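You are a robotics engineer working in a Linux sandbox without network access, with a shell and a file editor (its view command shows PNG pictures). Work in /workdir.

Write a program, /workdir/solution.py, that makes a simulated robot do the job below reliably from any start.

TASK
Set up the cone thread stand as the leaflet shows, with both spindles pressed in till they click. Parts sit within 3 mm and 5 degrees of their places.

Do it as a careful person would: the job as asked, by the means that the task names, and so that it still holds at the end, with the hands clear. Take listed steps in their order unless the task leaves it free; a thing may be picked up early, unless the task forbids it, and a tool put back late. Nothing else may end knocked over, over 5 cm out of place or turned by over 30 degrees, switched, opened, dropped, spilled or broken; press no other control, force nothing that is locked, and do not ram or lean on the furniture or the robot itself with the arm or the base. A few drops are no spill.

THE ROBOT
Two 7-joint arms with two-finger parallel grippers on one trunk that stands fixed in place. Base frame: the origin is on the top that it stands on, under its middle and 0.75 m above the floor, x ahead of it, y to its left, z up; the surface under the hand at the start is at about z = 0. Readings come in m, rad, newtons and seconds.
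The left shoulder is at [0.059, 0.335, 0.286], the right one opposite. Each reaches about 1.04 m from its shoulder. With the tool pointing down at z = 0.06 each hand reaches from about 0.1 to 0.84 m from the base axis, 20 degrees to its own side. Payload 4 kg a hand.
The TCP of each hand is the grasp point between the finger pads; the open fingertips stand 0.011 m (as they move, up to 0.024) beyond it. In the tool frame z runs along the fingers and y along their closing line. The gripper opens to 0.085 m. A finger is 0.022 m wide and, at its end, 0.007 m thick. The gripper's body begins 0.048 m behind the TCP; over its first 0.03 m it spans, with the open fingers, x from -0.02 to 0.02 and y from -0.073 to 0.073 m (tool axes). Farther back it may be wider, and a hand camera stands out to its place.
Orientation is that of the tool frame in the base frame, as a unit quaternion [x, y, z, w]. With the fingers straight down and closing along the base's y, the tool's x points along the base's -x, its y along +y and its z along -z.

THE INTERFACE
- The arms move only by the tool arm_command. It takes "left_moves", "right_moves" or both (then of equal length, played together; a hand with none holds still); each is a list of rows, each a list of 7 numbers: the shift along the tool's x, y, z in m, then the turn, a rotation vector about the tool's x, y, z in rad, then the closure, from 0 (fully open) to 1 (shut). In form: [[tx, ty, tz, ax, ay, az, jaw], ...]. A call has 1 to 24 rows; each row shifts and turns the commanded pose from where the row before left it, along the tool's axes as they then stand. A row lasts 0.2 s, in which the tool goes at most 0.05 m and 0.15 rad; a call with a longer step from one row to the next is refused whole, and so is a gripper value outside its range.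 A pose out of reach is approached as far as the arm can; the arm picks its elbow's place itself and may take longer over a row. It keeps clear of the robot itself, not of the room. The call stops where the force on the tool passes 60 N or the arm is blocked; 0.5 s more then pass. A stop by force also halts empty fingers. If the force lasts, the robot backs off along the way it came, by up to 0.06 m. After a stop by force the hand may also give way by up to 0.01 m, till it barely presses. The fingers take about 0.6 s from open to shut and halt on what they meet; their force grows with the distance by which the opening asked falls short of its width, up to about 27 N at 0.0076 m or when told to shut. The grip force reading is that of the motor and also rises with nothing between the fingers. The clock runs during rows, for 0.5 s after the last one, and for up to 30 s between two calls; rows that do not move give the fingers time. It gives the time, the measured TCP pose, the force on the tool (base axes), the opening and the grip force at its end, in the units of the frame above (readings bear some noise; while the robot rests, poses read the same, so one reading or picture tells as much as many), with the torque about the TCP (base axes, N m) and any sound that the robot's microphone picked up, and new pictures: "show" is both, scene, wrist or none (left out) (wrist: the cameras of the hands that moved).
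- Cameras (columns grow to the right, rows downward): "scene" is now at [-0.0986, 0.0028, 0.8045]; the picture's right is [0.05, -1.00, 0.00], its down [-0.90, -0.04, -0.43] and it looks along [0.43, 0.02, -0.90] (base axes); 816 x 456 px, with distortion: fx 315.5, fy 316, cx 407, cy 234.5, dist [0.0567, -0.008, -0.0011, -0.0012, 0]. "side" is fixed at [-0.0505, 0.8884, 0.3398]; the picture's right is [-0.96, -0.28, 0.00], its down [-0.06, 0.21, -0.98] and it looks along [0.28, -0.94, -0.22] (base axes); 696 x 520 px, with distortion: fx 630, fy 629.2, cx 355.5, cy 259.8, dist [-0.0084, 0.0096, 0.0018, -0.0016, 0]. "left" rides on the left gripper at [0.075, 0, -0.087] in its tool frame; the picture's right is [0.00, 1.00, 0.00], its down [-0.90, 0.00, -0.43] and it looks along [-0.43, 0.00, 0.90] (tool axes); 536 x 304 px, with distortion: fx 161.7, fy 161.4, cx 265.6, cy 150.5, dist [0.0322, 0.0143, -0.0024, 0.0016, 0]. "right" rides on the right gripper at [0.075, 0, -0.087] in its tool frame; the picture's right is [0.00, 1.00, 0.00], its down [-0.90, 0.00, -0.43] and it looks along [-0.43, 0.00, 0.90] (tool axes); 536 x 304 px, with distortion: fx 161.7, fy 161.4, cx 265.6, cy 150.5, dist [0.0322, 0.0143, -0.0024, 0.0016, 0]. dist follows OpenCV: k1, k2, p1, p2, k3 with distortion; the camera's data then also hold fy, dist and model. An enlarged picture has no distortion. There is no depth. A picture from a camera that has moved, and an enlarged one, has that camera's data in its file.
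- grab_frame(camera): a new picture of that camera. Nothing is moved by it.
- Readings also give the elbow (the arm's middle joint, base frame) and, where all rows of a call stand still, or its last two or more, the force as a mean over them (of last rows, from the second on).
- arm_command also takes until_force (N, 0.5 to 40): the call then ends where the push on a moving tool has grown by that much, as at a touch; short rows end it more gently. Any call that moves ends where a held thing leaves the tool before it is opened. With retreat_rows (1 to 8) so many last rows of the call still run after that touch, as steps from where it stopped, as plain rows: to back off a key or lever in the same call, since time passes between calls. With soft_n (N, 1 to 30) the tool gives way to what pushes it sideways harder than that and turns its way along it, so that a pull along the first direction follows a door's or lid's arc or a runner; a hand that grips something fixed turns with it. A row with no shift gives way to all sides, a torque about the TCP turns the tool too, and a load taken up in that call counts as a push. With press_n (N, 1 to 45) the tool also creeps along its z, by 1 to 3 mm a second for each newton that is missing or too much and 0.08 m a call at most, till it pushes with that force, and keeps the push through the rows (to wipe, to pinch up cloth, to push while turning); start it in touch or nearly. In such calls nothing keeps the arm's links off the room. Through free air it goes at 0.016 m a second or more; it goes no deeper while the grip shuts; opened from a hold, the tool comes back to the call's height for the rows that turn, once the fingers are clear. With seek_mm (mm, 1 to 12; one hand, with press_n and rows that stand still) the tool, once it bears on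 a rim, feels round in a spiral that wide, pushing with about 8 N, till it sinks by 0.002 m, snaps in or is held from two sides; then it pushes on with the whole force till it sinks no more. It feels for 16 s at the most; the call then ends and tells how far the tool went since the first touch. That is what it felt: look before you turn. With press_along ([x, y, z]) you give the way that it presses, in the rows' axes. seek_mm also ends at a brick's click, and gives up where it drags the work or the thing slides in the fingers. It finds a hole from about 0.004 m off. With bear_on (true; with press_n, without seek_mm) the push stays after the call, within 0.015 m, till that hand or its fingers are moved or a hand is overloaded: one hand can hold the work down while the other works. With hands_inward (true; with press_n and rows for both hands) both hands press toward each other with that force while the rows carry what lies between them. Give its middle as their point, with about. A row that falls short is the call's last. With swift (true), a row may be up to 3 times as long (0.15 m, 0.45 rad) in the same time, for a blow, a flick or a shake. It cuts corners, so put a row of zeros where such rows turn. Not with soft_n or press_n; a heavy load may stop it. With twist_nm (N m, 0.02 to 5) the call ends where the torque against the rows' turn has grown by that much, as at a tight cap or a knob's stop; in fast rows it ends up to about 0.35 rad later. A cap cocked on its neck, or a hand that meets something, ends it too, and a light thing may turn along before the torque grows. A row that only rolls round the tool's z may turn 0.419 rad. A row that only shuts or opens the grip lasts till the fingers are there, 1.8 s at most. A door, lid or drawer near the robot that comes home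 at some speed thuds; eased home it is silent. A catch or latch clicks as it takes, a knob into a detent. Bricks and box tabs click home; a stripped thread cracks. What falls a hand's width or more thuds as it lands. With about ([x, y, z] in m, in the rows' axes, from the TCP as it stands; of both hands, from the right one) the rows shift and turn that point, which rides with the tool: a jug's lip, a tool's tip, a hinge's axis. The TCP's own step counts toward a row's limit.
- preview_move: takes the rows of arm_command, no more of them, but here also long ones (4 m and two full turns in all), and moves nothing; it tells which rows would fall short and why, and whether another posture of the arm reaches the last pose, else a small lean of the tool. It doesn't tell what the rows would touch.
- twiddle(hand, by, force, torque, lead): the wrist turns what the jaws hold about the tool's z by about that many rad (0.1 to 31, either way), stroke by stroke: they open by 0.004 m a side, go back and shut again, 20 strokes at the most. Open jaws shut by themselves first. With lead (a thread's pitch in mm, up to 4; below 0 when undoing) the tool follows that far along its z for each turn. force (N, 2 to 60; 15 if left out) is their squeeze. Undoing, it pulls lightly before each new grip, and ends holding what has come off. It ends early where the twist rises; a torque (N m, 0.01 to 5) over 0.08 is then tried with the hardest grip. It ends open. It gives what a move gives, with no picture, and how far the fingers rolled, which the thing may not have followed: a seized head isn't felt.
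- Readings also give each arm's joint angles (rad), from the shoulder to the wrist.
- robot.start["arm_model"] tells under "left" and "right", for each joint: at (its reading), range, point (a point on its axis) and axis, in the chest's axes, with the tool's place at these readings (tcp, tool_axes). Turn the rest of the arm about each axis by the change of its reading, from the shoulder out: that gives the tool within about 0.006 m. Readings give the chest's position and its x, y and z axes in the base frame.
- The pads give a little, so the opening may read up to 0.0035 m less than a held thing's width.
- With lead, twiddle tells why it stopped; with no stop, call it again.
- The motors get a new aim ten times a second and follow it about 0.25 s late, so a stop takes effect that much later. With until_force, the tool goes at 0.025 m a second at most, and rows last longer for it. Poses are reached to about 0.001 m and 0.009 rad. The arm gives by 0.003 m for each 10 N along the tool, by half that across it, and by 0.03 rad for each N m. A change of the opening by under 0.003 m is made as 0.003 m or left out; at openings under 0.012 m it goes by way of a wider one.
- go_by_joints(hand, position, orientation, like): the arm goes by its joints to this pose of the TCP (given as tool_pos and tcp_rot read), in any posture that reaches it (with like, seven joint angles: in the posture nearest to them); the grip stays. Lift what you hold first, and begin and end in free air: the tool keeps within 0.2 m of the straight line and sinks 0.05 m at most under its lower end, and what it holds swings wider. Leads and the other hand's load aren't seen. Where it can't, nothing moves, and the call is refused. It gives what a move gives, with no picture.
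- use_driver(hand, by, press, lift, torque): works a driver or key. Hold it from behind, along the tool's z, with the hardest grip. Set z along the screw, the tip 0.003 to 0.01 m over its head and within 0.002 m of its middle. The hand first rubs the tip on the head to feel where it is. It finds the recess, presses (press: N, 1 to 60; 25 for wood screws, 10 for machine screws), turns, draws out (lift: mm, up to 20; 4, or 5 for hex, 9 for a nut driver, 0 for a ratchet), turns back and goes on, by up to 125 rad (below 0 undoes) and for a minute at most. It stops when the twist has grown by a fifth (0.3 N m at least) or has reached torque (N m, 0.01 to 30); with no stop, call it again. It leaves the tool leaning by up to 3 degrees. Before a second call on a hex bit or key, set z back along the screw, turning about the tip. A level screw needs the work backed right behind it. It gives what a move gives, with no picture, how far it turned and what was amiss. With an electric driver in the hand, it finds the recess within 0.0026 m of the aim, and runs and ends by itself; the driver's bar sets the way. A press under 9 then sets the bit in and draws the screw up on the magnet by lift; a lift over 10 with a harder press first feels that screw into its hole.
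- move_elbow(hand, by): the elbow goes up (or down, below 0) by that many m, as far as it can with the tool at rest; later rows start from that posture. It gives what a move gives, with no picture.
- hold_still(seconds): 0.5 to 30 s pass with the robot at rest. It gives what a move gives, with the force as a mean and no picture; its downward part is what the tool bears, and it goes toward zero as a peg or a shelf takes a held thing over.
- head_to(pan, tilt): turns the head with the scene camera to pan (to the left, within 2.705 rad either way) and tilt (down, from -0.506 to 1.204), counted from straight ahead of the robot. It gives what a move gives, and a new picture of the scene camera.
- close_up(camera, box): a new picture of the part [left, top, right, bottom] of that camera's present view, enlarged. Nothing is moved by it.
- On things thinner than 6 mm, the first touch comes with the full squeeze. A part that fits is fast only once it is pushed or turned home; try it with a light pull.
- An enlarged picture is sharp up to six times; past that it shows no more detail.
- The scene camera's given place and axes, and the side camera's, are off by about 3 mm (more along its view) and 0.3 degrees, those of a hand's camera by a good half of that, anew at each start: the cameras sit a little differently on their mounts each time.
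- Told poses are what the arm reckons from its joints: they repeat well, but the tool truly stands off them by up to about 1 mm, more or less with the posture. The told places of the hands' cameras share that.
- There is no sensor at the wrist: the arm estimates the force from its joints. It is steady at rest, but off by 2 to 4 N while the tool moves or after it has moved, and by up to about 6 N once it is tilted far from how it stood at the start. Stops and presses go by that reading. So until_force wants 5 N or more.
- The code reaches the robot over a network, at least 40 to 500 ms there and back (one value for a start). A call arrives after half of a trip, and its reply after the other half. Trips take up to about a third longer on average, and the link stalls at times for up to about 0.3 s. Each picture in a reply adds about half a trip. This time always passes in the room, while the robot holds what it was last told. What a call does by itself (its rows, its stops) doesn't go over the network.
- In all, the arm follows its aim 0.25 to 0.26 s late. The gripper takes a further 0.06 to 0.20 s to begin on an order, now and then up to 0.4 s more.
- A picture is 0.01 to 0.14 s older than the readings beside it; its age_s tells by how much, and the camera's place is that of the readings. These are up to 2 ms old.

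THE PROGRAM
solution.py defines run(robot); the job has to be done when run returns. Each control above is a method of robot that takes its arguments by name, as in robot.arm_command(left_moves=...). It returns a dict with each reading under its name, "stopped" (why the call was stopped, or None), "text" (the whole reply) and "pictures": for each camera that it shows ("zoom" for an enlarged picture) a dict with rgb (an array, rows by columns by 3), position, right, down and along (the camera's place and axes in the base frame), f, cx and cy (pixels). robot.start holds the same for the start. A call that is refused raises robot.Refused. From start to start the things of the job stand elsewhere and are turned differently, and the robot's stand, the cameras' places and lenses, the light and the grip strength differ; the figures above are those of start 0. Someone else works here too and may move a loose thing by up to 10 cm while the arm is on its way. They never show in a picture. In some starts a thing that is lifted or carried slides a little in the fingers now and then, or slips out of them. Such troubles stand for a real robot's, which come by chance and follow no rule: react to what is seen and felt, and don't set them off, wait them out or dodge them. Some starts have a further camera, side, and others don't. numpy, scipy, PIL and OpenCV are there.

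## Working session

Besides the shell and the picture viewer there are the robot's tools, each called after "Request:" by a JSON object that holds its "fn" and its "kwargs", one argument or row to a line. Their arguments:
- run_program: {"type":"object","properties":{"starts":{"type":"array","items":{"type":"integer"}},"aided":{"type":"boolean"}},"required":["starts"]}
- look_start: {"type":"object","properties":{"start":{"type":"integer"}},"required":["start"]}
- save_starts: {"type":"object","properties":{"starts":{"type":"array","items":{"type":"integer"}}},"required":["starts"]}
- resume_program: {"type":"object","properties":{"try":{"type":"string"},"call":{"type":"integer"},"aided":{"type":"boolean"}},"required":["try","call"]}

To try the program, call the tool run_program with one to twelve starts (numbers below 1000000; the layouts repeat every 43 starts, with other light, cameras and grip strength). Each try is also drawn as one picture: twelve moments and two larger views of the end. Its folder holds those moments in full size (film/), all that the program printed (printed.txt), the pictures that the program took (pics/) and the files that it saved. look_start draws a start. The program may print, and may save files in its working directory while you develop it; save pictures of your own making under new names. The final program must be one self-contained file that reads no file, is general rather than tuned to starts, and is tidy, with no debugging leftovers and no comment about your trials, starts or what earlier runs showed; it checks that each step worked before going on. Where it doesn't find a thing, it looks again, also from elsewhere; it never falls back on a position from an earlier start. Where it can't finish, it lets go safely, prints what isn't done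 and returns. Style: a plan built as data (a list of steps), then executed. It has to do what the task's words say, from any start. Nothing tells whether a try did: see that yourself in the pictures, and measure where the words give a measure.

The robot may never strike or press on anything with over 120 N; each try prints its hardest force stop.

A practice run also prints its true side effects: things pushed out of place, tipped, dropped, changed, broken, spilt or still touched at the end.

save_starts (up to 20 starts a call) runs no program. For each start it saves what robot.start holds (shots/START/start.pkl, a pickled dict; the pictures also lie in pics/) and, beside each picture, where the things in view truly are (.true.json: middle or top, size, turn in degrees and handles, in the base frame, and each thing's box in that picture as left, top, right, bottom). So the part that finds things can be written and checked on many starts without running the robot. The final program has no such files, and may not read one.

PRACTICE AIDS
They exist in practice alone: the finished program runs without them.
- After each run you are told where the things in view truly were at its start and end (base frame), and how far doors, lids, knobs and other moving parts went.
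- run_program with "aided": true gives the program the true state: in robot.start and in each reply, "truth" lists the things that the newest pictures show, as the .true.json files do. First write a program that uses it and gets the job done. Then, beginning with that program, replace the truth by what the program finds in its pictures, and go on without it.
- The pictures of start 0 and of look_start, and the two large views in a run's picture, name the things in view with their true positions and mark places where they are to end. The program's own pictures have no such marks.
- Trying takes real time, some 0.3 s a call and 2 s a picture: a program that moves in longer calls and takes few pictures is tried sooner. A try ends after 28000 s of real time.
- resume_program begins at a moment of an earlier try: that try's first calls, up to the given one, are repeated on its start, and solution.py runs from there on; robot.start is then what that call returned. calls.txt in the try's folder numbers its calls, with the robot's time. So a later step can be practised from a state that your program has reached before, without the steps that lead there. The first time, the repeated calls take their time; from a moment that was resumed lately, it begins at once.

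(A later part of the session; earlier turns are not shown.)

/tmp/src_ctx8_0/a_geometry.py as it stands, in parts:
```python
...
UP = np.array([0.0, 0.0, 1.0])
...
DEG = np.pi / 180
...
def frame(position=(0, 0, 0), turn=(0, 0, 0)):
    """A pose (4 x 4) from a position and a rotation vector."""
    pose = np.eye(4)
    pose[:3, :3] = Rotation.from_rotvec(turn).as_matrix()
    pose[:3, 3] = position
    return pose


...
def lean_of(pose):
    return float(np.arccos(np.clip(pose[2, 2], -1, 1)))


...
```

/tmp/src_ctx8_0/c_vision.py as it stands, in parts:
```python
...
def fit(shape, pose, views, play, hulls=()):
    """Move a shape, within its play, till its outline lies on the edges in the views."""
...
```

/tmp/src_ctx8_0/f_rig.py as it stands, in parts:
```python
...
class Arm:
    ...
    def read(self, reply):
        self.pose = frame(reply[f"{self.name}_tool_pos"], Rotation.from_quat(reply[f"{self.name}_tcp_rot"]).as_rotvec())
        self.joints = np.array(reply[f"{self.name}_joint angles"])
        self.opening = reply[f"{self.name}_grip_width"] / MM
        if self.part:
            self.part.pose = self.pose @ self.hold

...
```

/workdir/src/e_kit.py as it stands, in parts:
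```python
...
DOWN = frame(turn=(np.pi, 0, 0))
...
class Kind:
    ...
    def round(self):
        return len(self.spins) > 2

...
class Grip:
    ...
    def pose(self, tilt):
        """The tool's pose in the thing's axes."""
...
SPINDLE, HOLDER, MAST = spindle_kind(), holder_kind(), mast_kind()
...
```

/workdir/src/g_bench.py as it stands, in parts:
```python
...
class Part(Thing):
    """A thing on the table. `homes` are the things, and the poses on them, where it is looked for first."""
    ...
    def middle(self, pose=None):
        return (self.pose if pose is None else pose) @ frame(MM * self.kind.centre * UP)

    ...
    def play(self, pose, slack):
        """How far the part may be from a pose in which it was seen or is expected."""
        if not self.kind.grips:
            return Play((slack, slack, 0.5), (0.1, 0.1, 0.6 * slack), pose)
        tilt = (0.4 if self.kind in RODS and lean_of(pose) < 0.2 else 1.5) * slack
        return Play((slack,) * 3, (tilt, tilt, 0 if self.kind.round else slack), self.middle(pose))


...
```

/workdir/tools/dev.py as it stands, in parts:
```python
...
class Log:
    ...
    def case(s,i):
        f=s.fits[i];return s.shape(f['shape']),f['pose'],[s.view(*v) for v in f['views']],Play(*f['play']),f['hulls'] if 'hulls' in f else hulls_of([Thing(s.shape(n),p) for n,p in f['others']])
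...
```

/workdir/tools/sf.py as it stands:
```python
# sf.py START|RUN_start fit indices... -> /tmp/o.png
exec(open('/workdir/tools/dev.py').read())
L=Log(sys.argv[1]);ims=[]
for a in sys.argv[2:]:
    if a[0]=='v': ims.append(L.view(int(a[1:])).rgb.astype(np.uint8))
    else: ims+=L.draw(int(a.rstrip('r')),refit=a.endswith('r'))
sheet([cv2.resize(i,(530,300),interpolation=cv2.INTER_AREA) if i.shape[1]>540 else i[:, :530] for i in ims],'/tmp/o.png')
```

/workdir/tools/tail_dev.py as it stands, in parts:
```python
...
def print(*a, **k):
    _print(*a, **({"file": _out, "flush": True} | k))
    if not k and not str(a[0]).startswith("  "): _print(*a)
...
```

View /tmp/o.png

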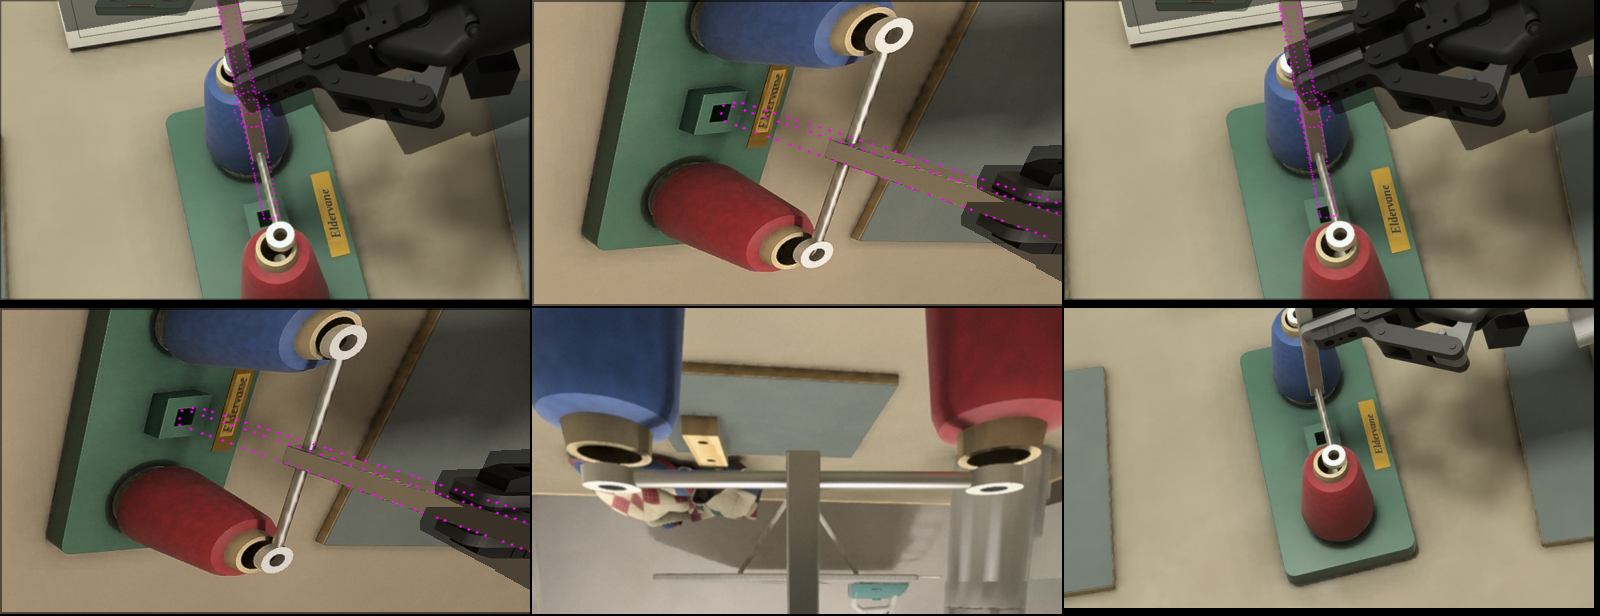

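```bash
cd /workdir && export OMP_NUM_THREADS=1; timeout 500 python3 tools/sf.py 031_start46 251 253 254 256 257; cat src/c_vision.py
```

```text
# ---------------------------------------------------------------- pictures

GLIMPSE = 0.15              # the least share of an outline that tells anything


class View:
    """An enlarged picture, the camera's pose and how far that may be off (`doubt`), and for each pixel the depth
    behind which the robot hides everything (`screen`)."""

    def __init__(self, camera, picture, pose, doubt):
        self.camera = camera
        self.rgb = picture["rgb"].astype(np.float32)
        self.focal = picture["f"]
        self.centre = np.array([picture["cx"], picture["cy"]])
        self.size = np.array(self.rgb.shape[1::-1])
        self.pose = pose
        self.doubt = doubt
        axes = picture["f"] * np.array([picture["right"], picture["down"], [0, 0, 0]])
        axes += np.outer([*self.centre, 1], picture["along"])
        self.ground = axes @ np.column_stack([np.eye(3)[:, :2], np.negative(picture["position"])])
        self.screen = np.full(self.rgb.shape[:2], np.inf, np.float32)

    def project(self, points):
        """Where points lie in the picture, and their depths."""
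        local = (points - self.pose[:3, 3]) @ self.pose[:3, :3]
        depth = np.maximum(local[..., 2], MM)
        return self.focal * local[..., :2] / depth[..., None] + self.centre, depth

    def screened(self, hulls):
        """The depth, pixel by pixel, behind which the robot or these solids hide everything."""
        screen = self.screen.copy()
        for pixels, depth in sorted(map(self.project, hulls), key=lambda solid: -solid[1].min()):
            ahead = depth > 0.01
            if ahead.sum() > 3:
                hull = cv2.convexHull(np.clip(pixels[ahead], -20000, 20000).astype(np.int32))
                cv2.fillConvexPoly(screen, hull, float(depth[ahead].min()))
        return np.minimum(cv2.erode(screen, np.ones((5, 5))), self.screen)

    def shows(self, points, screen):
        """Which of the points are in the picture and not hidden."""
        pixels, depth = self.project(points)
        inside = ((pixels > 3) & (pixels < self.size - 4)).all(-1)
        column, row = np.moveaxis(np.clip(pixels, 0, self.size - 1).astype(int), -1, 0)
        return inside & (depth < screen[row, column])

    def earlier(self, views):
        """The picture as it was, as far as the same camera's earlier views of the table tell."""
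        rgb = self.rgb.copy()
        for view in views:
            if view.camera is self.camera:
                layers = np.dstack([view.rgb, np.isinf(view.screen)])
                layers = cv2.warpPerspective(layers, self.ground @ np.linalg.inv(view.ground), self.size)
                np.copyto(rgb, layers[..., :3], where=layers[..., 3:] > 0.99)
        return rgb

    def toned(self, tone):
        """How much more of a tone each pixel has than the picture on the whole."""
        picture = np.log(cv2.GaussianBlur(self.rgb, (0, 0), 1) + 25) @ tone
        return picture - np.median(picture[np.isinf(self.screen)][::7])


def sample(image, pixels):
    """An image's values at a grid (rows, columns, 2) of pixel positions."""
    return cv2.remap(image, pixels.astype(np.float32), None, cv2.INTER_LINEAR, borderMode=cv2.BORDER_REPLICATE)


@dataclass
class Outline:
    """The edges of a shape that a camera would see, as weighted samples, and their share of the whole."""
    points: np.ndarray
    across: np.ndarray
    weight: np.ndarray
    rim: np.ndarray
    shown: float

    @classmethod
    def of(cls, shape, pose, view, screen=None, most=260):
        """The outline of a shape at a pose, in so many samples at most, but for what a screen hides."""
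        eye = carry(inverse(pose), view.pose[:3, 3])
        rays = unit(eye - shape.edges[:, 0])
        facing = np.einsum("nfk,nk->nf", shape.edges[:, 2:], rays) > 0
        rim = facing[:, 0] != facing[:, 1]
        pick = np.flatnonzero(rim | (shape.sharp & facing[:, 0]))
        steps = np.geomspace(1.5 * MM, 0.12, 16)[:, None, None]
        pick = pick[shape.distance(shape.edges[pick, 0] + steps * rays[pick]).min(0) > -0.25 * MM]
        points = carry(pose, shape.edges[pick, 0])
        directions = shape.edges[pick, 1:] @ pose[:3, :3].T
        pixels = view.project(points)[0]
        along = view.project(points + MM * directions[:, 0])[0] - pixels
        outward = view.project(points + MM * (directions[:, 1] + directions[:, 2]))[0] - pixels
        across = unit(along)[:, ::-1] * [1, -1]
        across *= np.where((across * outward).sum(1) < 0, -1, 1)[:, None]
        lengths = np.linalg.norm(along, axis=1) * shape.length[pick] / MM
        run = np.cumsum(lengths if screen is None else lengths * view.shows(points, screen))
        total = run[-1] if len(run) else 0.0
        marks = (np.arange(most if total else 0) + 0.5) * total / most
        kept, repeats = np.unique(np.searchsorted(run, marks), return_counts=True)
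        return cls(points[kept], across[kept], repeats * total / most, (rim & shape.toned)[pick[kept]],
                   total / max(lengths.sum(), 1))


def edges_near(view, outline, reach):
    """Offsets (pixels) and strengths (0 to 1) of the clearest edges across each sample of an outline."""
    offsets = np.arange(-reach - 8, reach + 9.0)
    scans = view.project(outline.points)[0][:, None] + offsets[:, None] * outline.across[:, None]
    along = (outline.across[:, ::-1] * [1, -1])[:, None]
    strips = np.stack([sample(view.rgb, scans + step * along) for step in (-3, -1.5, 0, 1.5, 3)])
    colour = strips.mean(0)
    slope = gaussian_filter1d(colour, 1.0, axis=1, order=1) - gaussian_filter1d(colour, 3.0, axis=1, order=1)
    crossing = gaussian_filter1d(strips[3:].mean(0) - strips[:2].mean(0), 1.0, axis=1) / 4.5
    level = gaussian_filter1d(colour.mean(2), 2.0, axis=1) + 60
    slope, crossing = (np.linalg.norm(each, axis=2) / level for each in (slope, crossing))
    noise = max(np.percentile(slope, 35), 0.0012)
    before, here, after = slope[:, 7:-9], slope[:, 8:-8], slope[:, 9:-7]
    strength = np.clip(np.log(np.maximum(here, 1e-6) / (2 * noise)) / np.log(10), 0, 1)
    strength *= ((here > before) & (here >= after)) / (1 + (0.7 * crossing[:, 8:-8] / (here + 1e-6)) ** 4)
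    strength *= here > 0.4 * maximum_filter1d(slope, 9, axis=1)[:, 8:-8]
    place = offsets[8:-8] + np.clip((after - before) / np.maximum(4 * here - 2 * before - 2 * after, 1e-9), -0.5, 0.5)
    best = np.argsort(-strength, axis=1)[:, :min(6, 2 + reach // 5)]
    return np.take_along_axis(place, best, 1), np.take_along_axis(strength, best, 1)


def stands_out(view, outline, tone, drift):
    """For each sample of an outline, from 0 to 1: does the inner side have more of the tone than the outer?"""
    if tone is None:
        return 1
    sides = view.project(outline.points)[0][:, None] + (drift[:, None] + [-3, 3])[..., None] * outline.across[:, None]
    inner, outer = (np.log(sample(view.rgb, sides) + 25) @ tone).T
    return np.where(outline.rim, np.clip(0.3 + (inner - outer) / 0.08, 0, 1), 1)


def badge_share(kind, pose, views):
    """How much of a thing's badge looks brighter and warmer than the rest of its top."""
    faces = [carry(pose, MM * np.mgrid[x[0] + 3:x[1] - 3:9j, y[0] + 3:y[1] - 3:5j, z:z + 1].reshape(3, -1).T)
             for x, y, z in (kind.badge, ((-75, 75), (-35, 35), kind.deck))]
    warm = []
    for view in views:
        badge, top = (np.log(sample(view.rgb, view.project(face)[0][None])[0][view.shows(face, view.screen)] + 25)
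                      @ [1, 0, -0.3] for face in faces)
        warm.extend(badge > np.median(top) + 0.23 if len(top) else [])
    return sum(warm) / max(len(warm), 20)


@dataclass
class Play:
    """How far a pose may be off: shifts (mm) and turns (degrees) along and about the axes of a pivot."""
    shift: tuple
    turn: tuple
    pivot: np.ndarray

    @property
    def scale(self):
        return np.concatenate([MM * np.array(self.shift), DEG * np.array(self.turn)])

    def moved(self, pose, amounts):
        return self.pivot @ frame(*(amounts * self.scale).reshape(2, 3)) @ inverse(self.pivot) @ pose


@dataclass
class Match:
    """A fitted pose and its spread. For each view: the share of the outline that it shows, how much of that lies
    on edges, and how much on edges with the thing's own tone inside."""
    pose: np.ndarray
    spread: np.ndarray
    shown: np.ndarray
    agreed: np.ndarray
    toned: np.ndarray

    @property
    def quality(self):
        return float(self.agreed @ self.shown / max(self.shown.sum(), GLIMPSE))

    @property
    def likeness(self):
        return float(self.toned @ self.shown / max(self.shown.sum(), 0.4))


def climb(slopes, places, strengths, starts, widths):
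    """From each start, the nearest amounts at which the outline lies on edges; the best of them and its spread."""
    amounts, count = starts, starts.shape[1]
    products = (slopes[:, :, None] * slopes[:, None]).reshape(len(slopes), -1)
    for width in widths:
        pull = strengths * np.exp(-0.5 * (((amounts @ slopes.T)[..., None] - places) / width) ** 2)
        nearest = pull.argmax(2)
        pull = np.take_along_axis(pull, nearest[..., None], 2)[..., 0]
        score = pull.sum(1) - 0.25 * (amounts ** 2).sum(1)
        normal = (pull @ products).reshape(-1, count, count) / width + np.eye(count)
        aim = (pull * places[np.arange(len(places)), nearest]) @ slopes / width
        amounts = np.linalg.solve(normal, aim[..., None])[..., 0]
    return amounts[score.argmax()], np.linalg.inv(normal[score.argmax()])


def fit(shape, pose, views, play, hulls=()):
    """Move a shape, within its play, till its outline lies on the edges in the views."""
    screens = [view.screened(hulls) for view in views]
    amounts, spread = np.zeros(6 + 2 * len(views)), np.eye(6)
    shown, agreed, toned = np.zeros((3, len(views)))
    for stage in range(4):
        now = play.moved(pose, amounts[:6])
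        nudged = [play.moved(pose, amounts[:6] + 0.01 * step) @ inverse(now) for step in np.eye(6)]
        rows, widest = [], 1
        for index, (view, screen) in enumerate(zip(views, screens)):
            outline = Outline.of(shape, now, view, screen)
            shown[index], agreed[index], toned[index] = outline.shown, 0, 0
            if len(outline.points) < 8:
                continue
            pixels, depth = view.project(outline.points)
            slopes = np.zeros((len(pixels), len(amounts)))
            for k, nudge in enumerate(nudged):
                slopes[:, k] = ((view.project(carry(nudge, outline.points))[0] - pixels) * outline.across).sum(1) / 0.01
            slopes[:, 6 + 2 * index:8 + 2 * index] = outline.across * view.doubt * view.focal / depth[:, None]
            drift = slopes[:, 6:] @ amounts[6:]
            reach = np.clip(2.5 * np.linalg.norm(slopes, axis=1).max(), 5, 70) if stage == 0 else 7 - stage
            widest = max(widest, reach)
            places, strengths = edges_near(view, outline, int(reach + np.abs(drift).max()))
            hits = (np.minimum(2 * strengths, 1) * np.exp(-0.5 * ((places - drift[:, None]) / 1.2) ** 2)).max(1)
            agreed[index] = np.average(hits, weights=outline.weight)
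            toned[index] = np.average(hits * stands_out(view, outline, shape.tone, drift), weights=outline.weight)
            strengths *= outline.weight[:, None] * min(1 / 8, 90 / outline.weight.sum())
            padding = ((0, 0), (0, 6 - places.shape[1]))
            rows.append((slopes, np.pad(places + (slopes[:, :6] @ amounts[:6])[:, None], padding),
                         np.pad(strengths, padding)))
        if not rows or stage == 3:
            break
        starts, widths = amounts[None], [2, 1.5, 1.2, 1, 1]
        if stage == 0:
            starts = np.random.default_rng(0).normal(size=(120, len(amounts))) * np.linspace(0, 1.4, 120)[:, None]
            widths = np.geomspace(max(widest / 8, 2), 1.5, 9)
        amounts, spread = climb(*(np.concatenate(column) for column in zip(*rows)), starts, widths)
    return Match(play.moved(pose, amounts[:6]), np.sqrt(np.diag(spread)[:6]) * play.scale, shown, agreed, toned)


def edge_maps(rgb, tone, reach):
    """For 16 directions, where an edge lies within reach: any edge, then edges at which the tone falls off."""
    picture = np.log(cv2.GaussianBlur(rgb, (0, 0), 1) + 25)
    slopes = np.stack([cv2.Sobel(picture, -1, dx, 1 - dx) / 8 for dx in (1, 0)])
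    strongest = np.abs(slopes).sum(0).argmax(2)[None, ..., None]
    plain = np.take_along_axis(slopes, strongest, 3)[..., 0]
    disc = cv2.getStructuringElement(cv2.MORPH_ELLIPSE, (2 * reach + 1,) * 2)
    maps = []
    for slope, signed in [(plain, False), (plain, False) if tone is None else (-slopes @ tone, True)]:
        size = np.hypot(*slope) + 1e-6
        strength = np.clip(np.log(size / 0.005) / np.log(8), 0, 1) * (size > 0.7 * cv2.dilate(size, np.ones((5, 5))))
        for angle in circle(16):
            along = (slope[0] * np.float32(np.cos(angle)) + slope[1] * np.float32(np.sin(angle))) / size
            near = cv2.dilate(strength * np.clip(6 * (along if signed else np.abs(along)) - 4.8, 0, 1), disc)
            maps.append(near - cv2.blur(near, (12 * reach + 9,) * 2))
    return np.array(maps, np.float32)


def search(kind, rests, view, zone, others, earlier, most=4):
    """The likeliest poses of a kind of thing, in one of some rests, within a zone of the table.
    Bare metal has no tone to be told by; for that, only edges count that earlier views don't have."""
    step, screen, tone = MM * kind.step, view.screened(hulls_of(others)), kind.shape.tone
    spots = np.mgrid[zone[0][0]:zone[1][0]:step, zone[0][1]:zone[1][1]:step, 0:1].reshape(3, -1).T
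    middles = spots + carry(rests[0], MM * kind.centre * UP)
    pixels, depth = view.project(middles)
    keep = ((pixels >= 0) & (pixels < view.size - 1)).all(1)
    if not keep.any():
        return []
    scale = view.focal / np.median(depth[keep])
    reach = max(1, round(0.6 * step * scale))
    maps = edge_maps(view.rgb, tone, reach) * np.isinf(screen)
    if tone is None:
        maps *= np.clip(1 - 4 * edge_maps(view.earlier(earlier), tone, reach + 1), 0, 1) if earlier else 1
        likely = np.max([cv2.blur(layer, (2 * int(0.005 * scale) + 1,) * 2) for layer in maps[:8]], 0) > 0.15
    else:
        likely = np.isinf(screen) & (view.toned(tone) > 0.08)
    likely = cv2.morphologyEx(likely.astype(np.uint8), cv2.MORPH_OPEN, np.ones((5, 5)))
    column, row = pixels[keep].astype(int).T
    spots = spots[keep][cv2.dilate(likely, np.ones((2 * int(0.012 * scale) + 1,) * 2))[row, column] > 0]
    cells = np.unique(np.floor(spots / 0.2), axis=0, return_inverse=True)[1]
    scores, poses = [], []
    for cell in (spots[cells == index] for index in np.unique(cells)):
        for rest in rests:
            outline = Outline.of(kind.shape, shifted(rest, cell.mean(0)), view, most=70)
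            layer = np.round(np.arctan2(*outline.across.T[::-1]) * 8 / np.pi).astype(int) % 16 + 16 * outline.rim
            pixels = view.project(outline.points + (cell - cell.mean(0))[:, None])[0]
            column, row = np.moveaxis(np.clip(pixels + 0.5, 0, view.size - 1).astype(int), -1, 0)
            score = maps[layer, row, column] @ outline.weight / outline.weight.sum()
            for index in np.argsort(-score)[:30]:
                scores.append(score[index])
                poses.append(shifted(rest, cell[index]))
    found, ends = [], np.array([0 * UP, 2 * MM * kind.centre * UP, MM * kind.centre * UP + [0.05, 0, 0]])
    for index in np.argsort(scores)[::-1][:600]:
        marks = carry(poses[index], ends[:2] if kind.round else ends)
        if len(found) < most and all(np.abs(marks - other).max() > 0.02 for _, other, _ in found):
            found.append((poses[index], marks, scores[index]))
    return [(pose, score) for pose, _, score in found]
```

View /tmp/o.png

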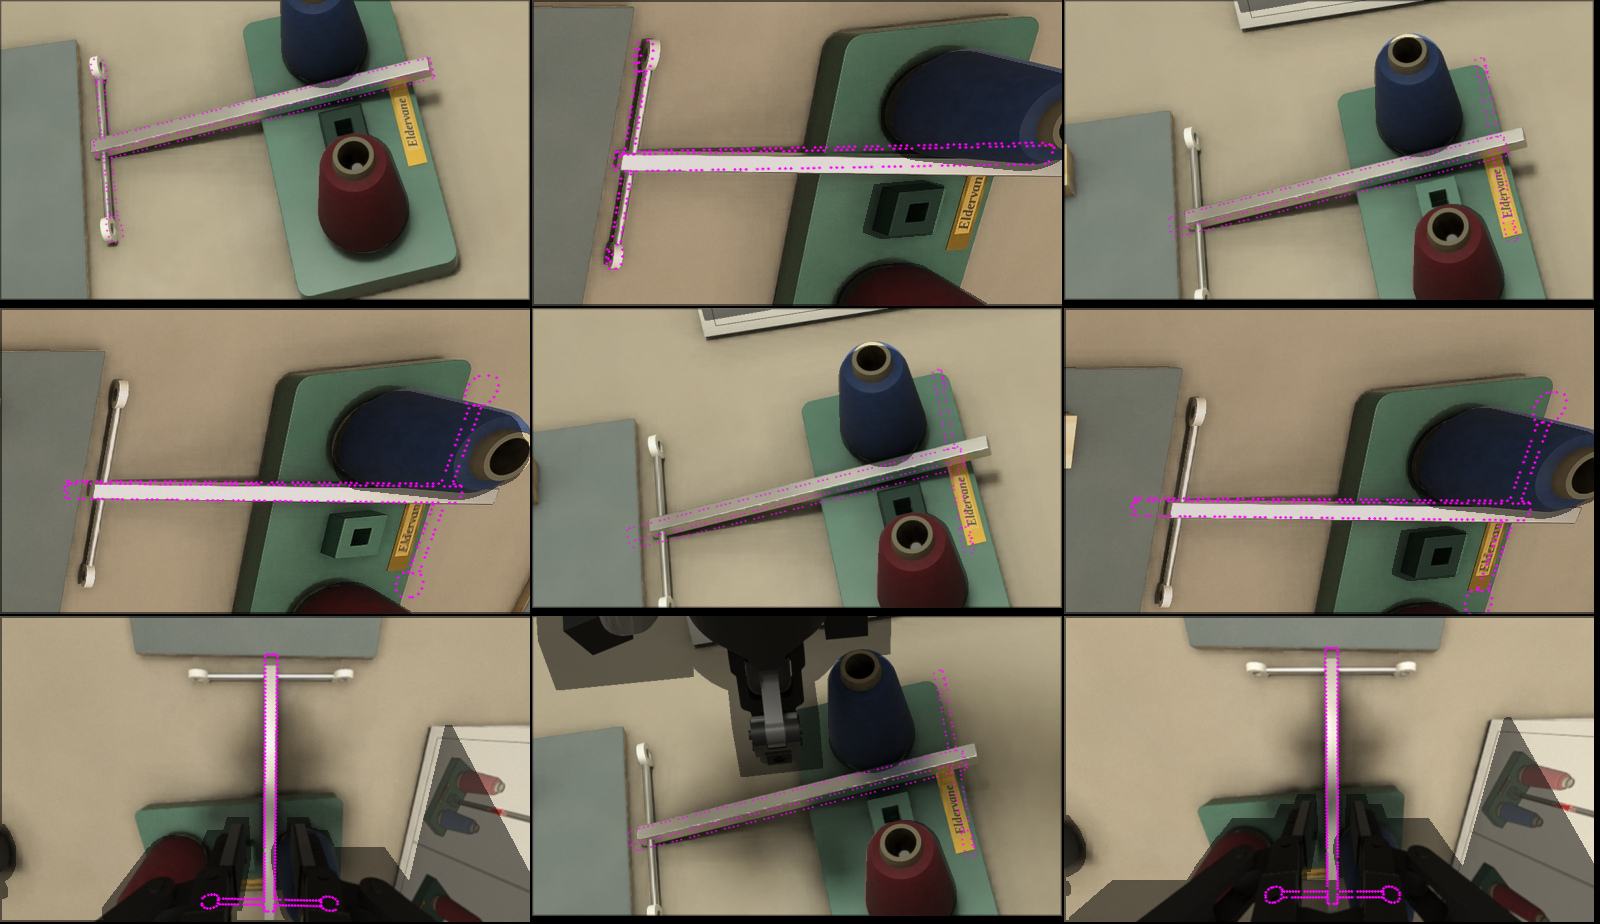

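```bash
cd /workdir && cat tools/dev.py | cut -c1-220; sed -n 35,62p tools/tail_dev.py | cut -c1-220; grep -c "spot MAST.*lean \([3-9][0-9]\|1[0-9][0-9]\)\." runs/*/trace.txt | grep -v ":0"
```

```text
import glob,pickle,sys,time,os
for _f in sorted(glob.glob('/workdir/src/*.py')): exec(compile(open(_f).read(),_f,'exec'))
from PIL import Image
np.set_printoptions(precision=3,suppress=True,linewidth=170)
def campose(p):
    T=np.eye(4);T[:3,:3]=Rotation.from_matrix(np.array([p['right'],p['down'],p['along']]).T).as_matrix();T[:3,3]=p['position'];return T
def mkview(p,doubt=0.0): return View(p['cam'],p,campose(p),doubt)
def dataset(): return {int(f.split('start')[1].split('/')[0]):pickle.load(open(f,'rb')) for f in sorted(glob.glob('/workdir/runs/009_*/log.pkl')+glob.glob('/workdir/runs/010_*/log.pkl')) if 'start16' not in f}
def truth(d,name): return [t for t in d['start']['truth'] if t['name']==name]
def tpose(t,z=0): return frame([t['centre'][0],t['centre'][1],z],UP*t['yaw']*DEG)
def overlay(view,items,k=2,crop=None,mask=False):
    im=view.rgb.astype(np.uint8).copy()
    if mask: im[np.isfinite(view.screen)]//=2
    im=cv2.resize(im,None,fx=k,fy=k,interpolation=cv2.INTER_CUBIC);allp=[]
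    for shape,pose,col in items:
        o=Outline.of(shape,pose,view);px=view.project(o.points)[0];allp.append(px)
        for u in px:
            if np.abs(u).max()<5000: cv2.circle(im,tuple(int(round(c*16)) for c in (u+0.5)*k-0.5),12,col,-1,cv2.LINE_AA,4)
    if crop is not None and allp:
        px=np.concatenate(allp)*k;lo=np.maximum(px.min(0)-crop,0).astype(int);hi=(px.max(0)+crop).astype(int)
        c=im[lo[1]:max(hi[1],0),lo[0]:max(hi[0],0)]
        if c.size: im=c
    return im
def sheet(ims,path,W=1600):
    x=y=h=0;pos=[]
    for im in ims:
        if x+im.shape[1]>W and x>0: x=0;y+=h;h=0
        pos.append((x,y));x+=im.shape[1]+2;h=max(h,im.shape[0]+2)
    m=Image.new('RGB',(W,y+h))
    for im,p in zip(ims,pos): m.paste(Image.fromarray(im),p)
    m.save(path)
class Log:
    def __init__(s,run):
        s.dir=sorted(glob.glob(f'/workdir/runs/{run}*'))[-1] if '_' in str(run) else sorted(glob.glob(f'/workdir/runs/*_start{run}'))[-1]
        s.L=pickle.load(open(s.dir+'/log.pkl','rb'));s.fits=s.L['fits']
    def view(s,i,pose=None,doubt=None):
        e=s.L['views'][i];p=dict(e['pic']);p['rgb']=cv2.imdecode(p['rgb'],1)
        v=View(e['cam'],p,e['pose'] if pose is None else pose,e['doubt'] if doubt is None else doubt)
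        sc=cv2.imdecode(e['screen'],-1).astype(np.float32)/1e4;v.screen=np.where(sc>6.4,np.inf,sc).astype(np.float32);return v
    def shape(s,n): return OPEN_PADS if n=='PADS' else globals()[n].shape
    def case(s,i):
        f=s.fits[i];return s.shape(f['shape']),f['pose'],[s.view(*v) for v in f['views']],Play(*f['play']),f['hulls'] if 'hulls' in f else hulls_of([Thing(s.shape(n),p) for n,p in f['others']])
    def draw(s,i,k=1,refit=False,crop=None):
        sh,p,vs,pl,ot=s.case(i);out=fit(sh,p,vs,pl,ot) if refit else None
        if refit: print(i,out.quality,out.agreed,out.shown,(out.pose-p)[:3,3]*1000)
        ims=[]
        for v in vs:
            v.screen=v.screened(ot);ims.append(overlay(v,[(sh,out.pose if refit else s.fits[i]['out'][0],(255,0,255))],k,crop,mask=True))
        return ims
        v.index = len(_LOG["views"])
        p = dict(self.lastpic); p["rgb"] = cv2.imencode(".png", p["rgb"])[1]
        _LOG["views"].append(dict(pic=p, cam=camera.name, pose=v.pose, doubt=v.doubt, call=self.n, screen=cv2.imencode(".png", (np.clip(v.screen, 0, 6.5) * 1e4).astype(np.uint16))[1],
                                  arms={a.name: (a.pose, a.joints, a.opening) for a in self.arms}))
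    return v
Rig.look = _look2
_fit = fit
def fit(shape, pose, views, play, others=()):
    m = _fit(shape, pose, views, play, others)
    who = sys._getframe(1).f_code.co_name
    if who == "inspect": who = sys._getframe(2).f_code.co_name
    _LOG["fits"].append(dict(shape=_NAMES[id(shape)], pose=pose, views=[(v.index, v.pose, v.doubt) for v in views], play=(play.shift, play.turn, play.pivot), who=who,
                             hulls=[h.astype(np.float32) for h in others], out=(m.pose, m.shown, m.agreed, m.spread, m.quality)))
    if who not in ("guesses", "<genexpr>"):
        trace("   fit%d" % (len(_LOG["fits"]) - 1), who, _NAMES[id(shape)], [v.camera.name[0] + str(v.index) for v in views], "q%.2f/%.2f" % (m.quality, m.likeness), np.round(m.agreed, 2), np.round(m.shown, 2), "at", np.
    return m
_survey = Job.survey
def _survey2(self):
    _survey(self)
    _LOG["survey"] = [(p.name, p.known, p.pose.copy()) for p in self.bench.parts]
    trace("surveyed; missing:", [p.name for p in self.bench.parts if not p.known])
    pickle.dump(_LOG["survey"], open("survey.pkl", "wb"))
Job.survey = _survey2
_grip = Job.grip
def _grip2(self, arm, part, grasp):
    trace("  grasp", arm.name, part.name, "tilt %d" % (lean_of(grasp.pose @ DOWN) / DEG), "pinch" * grasp.grip.pinch, "cost %.1f" % grasp.cost)
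    _grip(self, arm, part, grasp)
Job.grip = _grip2
runs/017_start10/trace.txt:1
runs/017_start22/trace.txt:96
runs/017_start26/trace.txt:3
runs/017_start5/trace.txt:3
runs/018_start11/trace.txt:1
runs/018_start22/trace.txt:1
runs/018_start26/trace.txt:9
runs/018_start3/trace.txt:3
runs/018_start4/trace.txt:2
runs/020_start54/trace.txt:4
runs/025_start54/trace.txt:96
runs/031_start44/trace.txt:16
runs/031_start45/trace.txt:1
runs/031_start46/trace.txt:8
runs/031_start48/trace.txt:3
runs/031_start51/trace.txt:1
runs/031_start60/trace.txt:2
```

```bash
cd /workdir && export OMP_NUM_THREADS=1; cat > /tmp/m.py <<'E'
exec(open('/workdir/tools/dev.py').read())
P=Part('mast',MAST)
def settle(pose,vs,ot,slack=4):
    best=fit(MAST.shape,pose,vs,P.play(pose,slack),ot);out=[best.likeness]
    for _ in range(3):
        m=fit(MAST.shape,best.pose,vs,P.play(best.pose,slack),ot);out.append(m.likeness)
        if m.likeness<best.likeness+0.02: break
        best=m
    return best,out
for run in sys.argv[1:]:
    L=Log(run);n=0
    for i,f in enumerate(L.fits):
        if f['shape']=='MAST' and f['who']=='spot' and lean_of(f['pose'])>.5 and f['out'][4]>.42:
            n+=1
            if n>7: break
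            try: sh,p,vs,pl,ot=L.case(i)
            except Exception as e: print('skip',e);break
            a,oa=settle(p,vs,ot)
            rev=a.pose@frame(0.225*UP)@DOWN
            b,ob=settle(rev,vs,ot)
            print(run,i,np.round(oa,2),'lean %d'%(lean_of(a.pose)/DEG),np.round(P.middle(a.pose)[:3,3]*1000),'| rev',np.round(ob,2),flush=True)
E
(timeout 550 python3 /tmp/m.py 031_start44 031_start45 031_start46 031_start48 031_start51 031_start60 > /tmp/m1.txt &  timeout 550 python3 /tmp/m.py 018_start11 018_start22 018_start26 018_start3 018_start4 020_start54 017_start22 017_start26 017_start5 > /tmp/m2.txt; wait); cat /tmp/m1.txt /tmp/m2.txt
```

```text
031_start44 253 [0.47 0.46] lean 66 [ 254. -251.   41.] | rev [0.48 0.46]
031_start44 254 [0.46 0.49 0.5 ] lean 75 [ 255. -256.   31.] | rev [0.55 0.55]
031_start44 256 [0.44 0.48 0.49] lean 82 [ 302. -254.   37.] | rev [0.5  0.49]
031_start44 269 [0.6  0.57] lean 77 [ 258. -249.   44.] | rev [0.7  0.67]
031_start44 270 [0.61 0.63] lean 76 [ 262. -250.   40.] | rev [0.71 0.73]
031_start44 271 [0.56 0.56] lean 81 [ 291. -249.   48.] | rev [0.58 0.57]
031_start44 272 [0.54 0.54] lean 84 [ 294. -250.   42.] | rev [0.59 0.59]
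031_start45 260 [0.79 0.78] lean 88 [330.  90.   9.] | rev [0.65 0.65]
031_start46 239 [0.71 0.71] lean 89 [339.   3.  25.] | rev [0.61 0.62]
031_start46 251 [0.63 0.76 0.76] lean 99 [336.  77.  19.] | rev [0.66 0.66]
031_start46 252 [0.5 0.5] lean 78 [330.  69.  36.] | rev [0.56 0.69 0.69]
031_start46 253 [0.63 0.63] lean 80 [336.  55.  21.] | rev [0.68 0.76 0.76]
031_start46 254 [0.62 0.65 0.64] lean 80 [336.  57.  17.] | rev [0.7  0.76 0.77]
031_start46 916 [0.56 0.73 0.79 0.8 ] lean 88 [ 414. -478.   -8.] | rev [0.72 0.73]
031_start46 917 [0.69 0.69] lean 88 [ 405. -478.    5.] | rev [0.62 0.63]
031_start48 239 [0.44 0.43] lean 84 [298. -78.  12.] | rev [0.47 0.49]
031_start48 240 [0.55 0.55] lean 71 [ 315. -122.   40.] | rev [0.6  0.61]
031_start48 241 [0.73 0.77 0.81 0.81] lean 71 [305. -87.  53.] | rev [0.68 0.68]
031_start51 244 [0.84 0.84] lean 89 [368.  11.   4.] | rev [0.68 0.68]
031_start60 251 [0.53 0.54] lean 70 [ 291. -220.   36.] | rev [0.56 0.56]
031_start60 252 [0.68 0.73 0.73] lean 70 [ 297. -226.   50.] | rev [0.66 0.66]
018_start11 299 [0.66 0.78 0.77] lean 75 [ 298. -280.   42.] | rev [0.68 0.68]
018_start22 267 [0.74 0.76] lean 90 [277.  16.  23.] | rev [0.57 0.57]
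018_start26 288 [0.79 0.79] lean 71 [337. -85.  54.] | rev [0.7  0.69]
018_start26 299 [0.79 0.8 ] lean 71 [337. -85.  54.] | rev [0.69 0.69]
018_start26 310 [0.79 0.79] lean 71 [337. -85.  54.] | rev [0.68 0.7 ]
018_start26 321 [0.76 0.8  0.8 ] lean 71 [338. -85.  53.] | rev [0.7 0.7]
018_start26 332 [0.77 0.8  0.8 ] lean 71 [338. -85.  53.] | rev [0.71 0.7 ]
018_start26 343 [0.79 0.8 ] lean 71 [337. -85.  54.] | rev [0.69 0.7 ]
018_start26 354 [0.77 0.79 0.79] lean 71 [338. -85.  53.] | rev [0.7  0.69]
018_start3 274 [0.44 0.45] lean 76 [312.  60.  51.] | rev [0.47 0.46]
018_start3 275 [0.47 0.46] lean 77 [318.  61.  41.] | rev [0.47 0.62 0.66 0.68]
018_start3 276 [0.73 0.73] lean 103 [325.  71.  20.] | rev [0.62 0.62]
018_start4 272 [0.69 0.71 0.71] lean 83 [ 374. -179.   36.] | rev [0.69 0.69]
018_start4 302 [0.79 0.79] lean 95 [176. 120.  14.] | rev [0.72 0.63]
020_start54 75 [0.62 0.67 0.69] lean 89 [206. 395.  30.] | rev [0.63 0.62]
020_start54 76 [0.62 0.66 0.69 0.69] lean 89 [230. 395.  26.] | rev [0.61 0.7  0.71]
020_start54 77 [0.53 0.58 0.61 0.6 ] lean 89 [278. 395.  28.] | rev [0.62 0.61]
020_start54 78 [0.52 0.57 0.6  0.62] lean 89 [305. 395.  27.] | rev [0.65 0.65]
017_start22 367 [0.46 0.48 0.43] lean 70 [ 81. 592.  32.] | rev [0.52 0.51]
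017_start22 368 [0.47 0.49] lean 67 [ 97. 592.  38.] | rev [0.52 0.52]
017_start22 369 [0.49 0.5 ] lean 81 [ 349. -651.   46.] | rev [0.45 0.45]
017_start22 370 [0.43 0.47 0.49] lean 72 [ 46. 592.  29.] | rev [0.58 0.59]
017_start22 470 [0.56 0.55] lean 87 [132. 592.   8.] | rev [0.5 0.5]
017_start22 471 [0.55 0.44] lean 95 [ 243. -657.    7.] | rev [0.56 0.56]
017_start22 472 [0.47 0.48] lean 69 [ 73. 592.  35.] | rev [0.49 0.56 0.56]
017_start26 286 [0.83 0.83] lean 91 [395. -65.   9.] | rev [0.66 0.66]
017_start26 303 [0.69 0.69] lean 90 [ 417. -482.    3.] | rev [0.6 0.6]
017_start26 326 [0.69 0.69] lean 90 [ 384. -529.    5.] | rev [0.59 0.57]
017_start5 316 [0.57 0.57] lean 89 [ 276. -229.   37.] | rev [0.65 0.65]
017_start5 317 [0.58 0.58] lean 89 [ 272. -228.   36.] | rev [0.65 0.65]
017_start5 318 [0.73 0.72] lean 90 [ 302. -221.   15.] | rev [0.59 0.58]
```

```bash
cd /workdir && wc -l src/* && cat /tmp/m.py
```

```text
    97 src/a_geometry.py
   112 src/b_shapes.py
   291 src/c_vision.py
    81 src/d_chain.py
   191 src/e_kit.py
   183 src/f_rig.py
   239 src/g_bench.py
   378 src/h_planner.py
   429 src/i_job.py
  2001 total
exec(open('/workdir/tools/dev.py').read())
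P=Part('mast',MAST)
def settle(pose,vs,ot,slack=4):
    best=fit(MAST.shape,pose,vs,P.play(pose,slack),ot);out=[best.likeness]
    for _ in range(3):
        m=fit(MAST.shape,best.pose,vs,P.play(best.pose,slack),ot);out.append(m.likeness)
        if m.likeness<best.likeness+0.02: break
        best=m
    return best,out
for run in sys.argv[1:]:
    L=Log(run);n=0
    for i,f in enumerate(L.fits):
        if f['shape']=='MAST' and f['who']=='spot' and lean_of(f['pose'])>.5 and f['out'][4]>.42:
            n+=1
            if n>7: break
            try: sh,p,vs,pl,ot=L.case(i)
            except Exception as e: print('skip',e);break
            a,oa=settle(p,vs,ot)
            rev=a.pose@frame(0.225*UP)@DOWN
            b,ob=settle(rev,vs,ot)
            print(run,i,np.round(oa,2),'lean %d'%(lean_of(a.pose)/DEG),np.round(P.middle(a.pose)[:3,3]*1000),'| rev',np.round(ob,2),flush=True)
```

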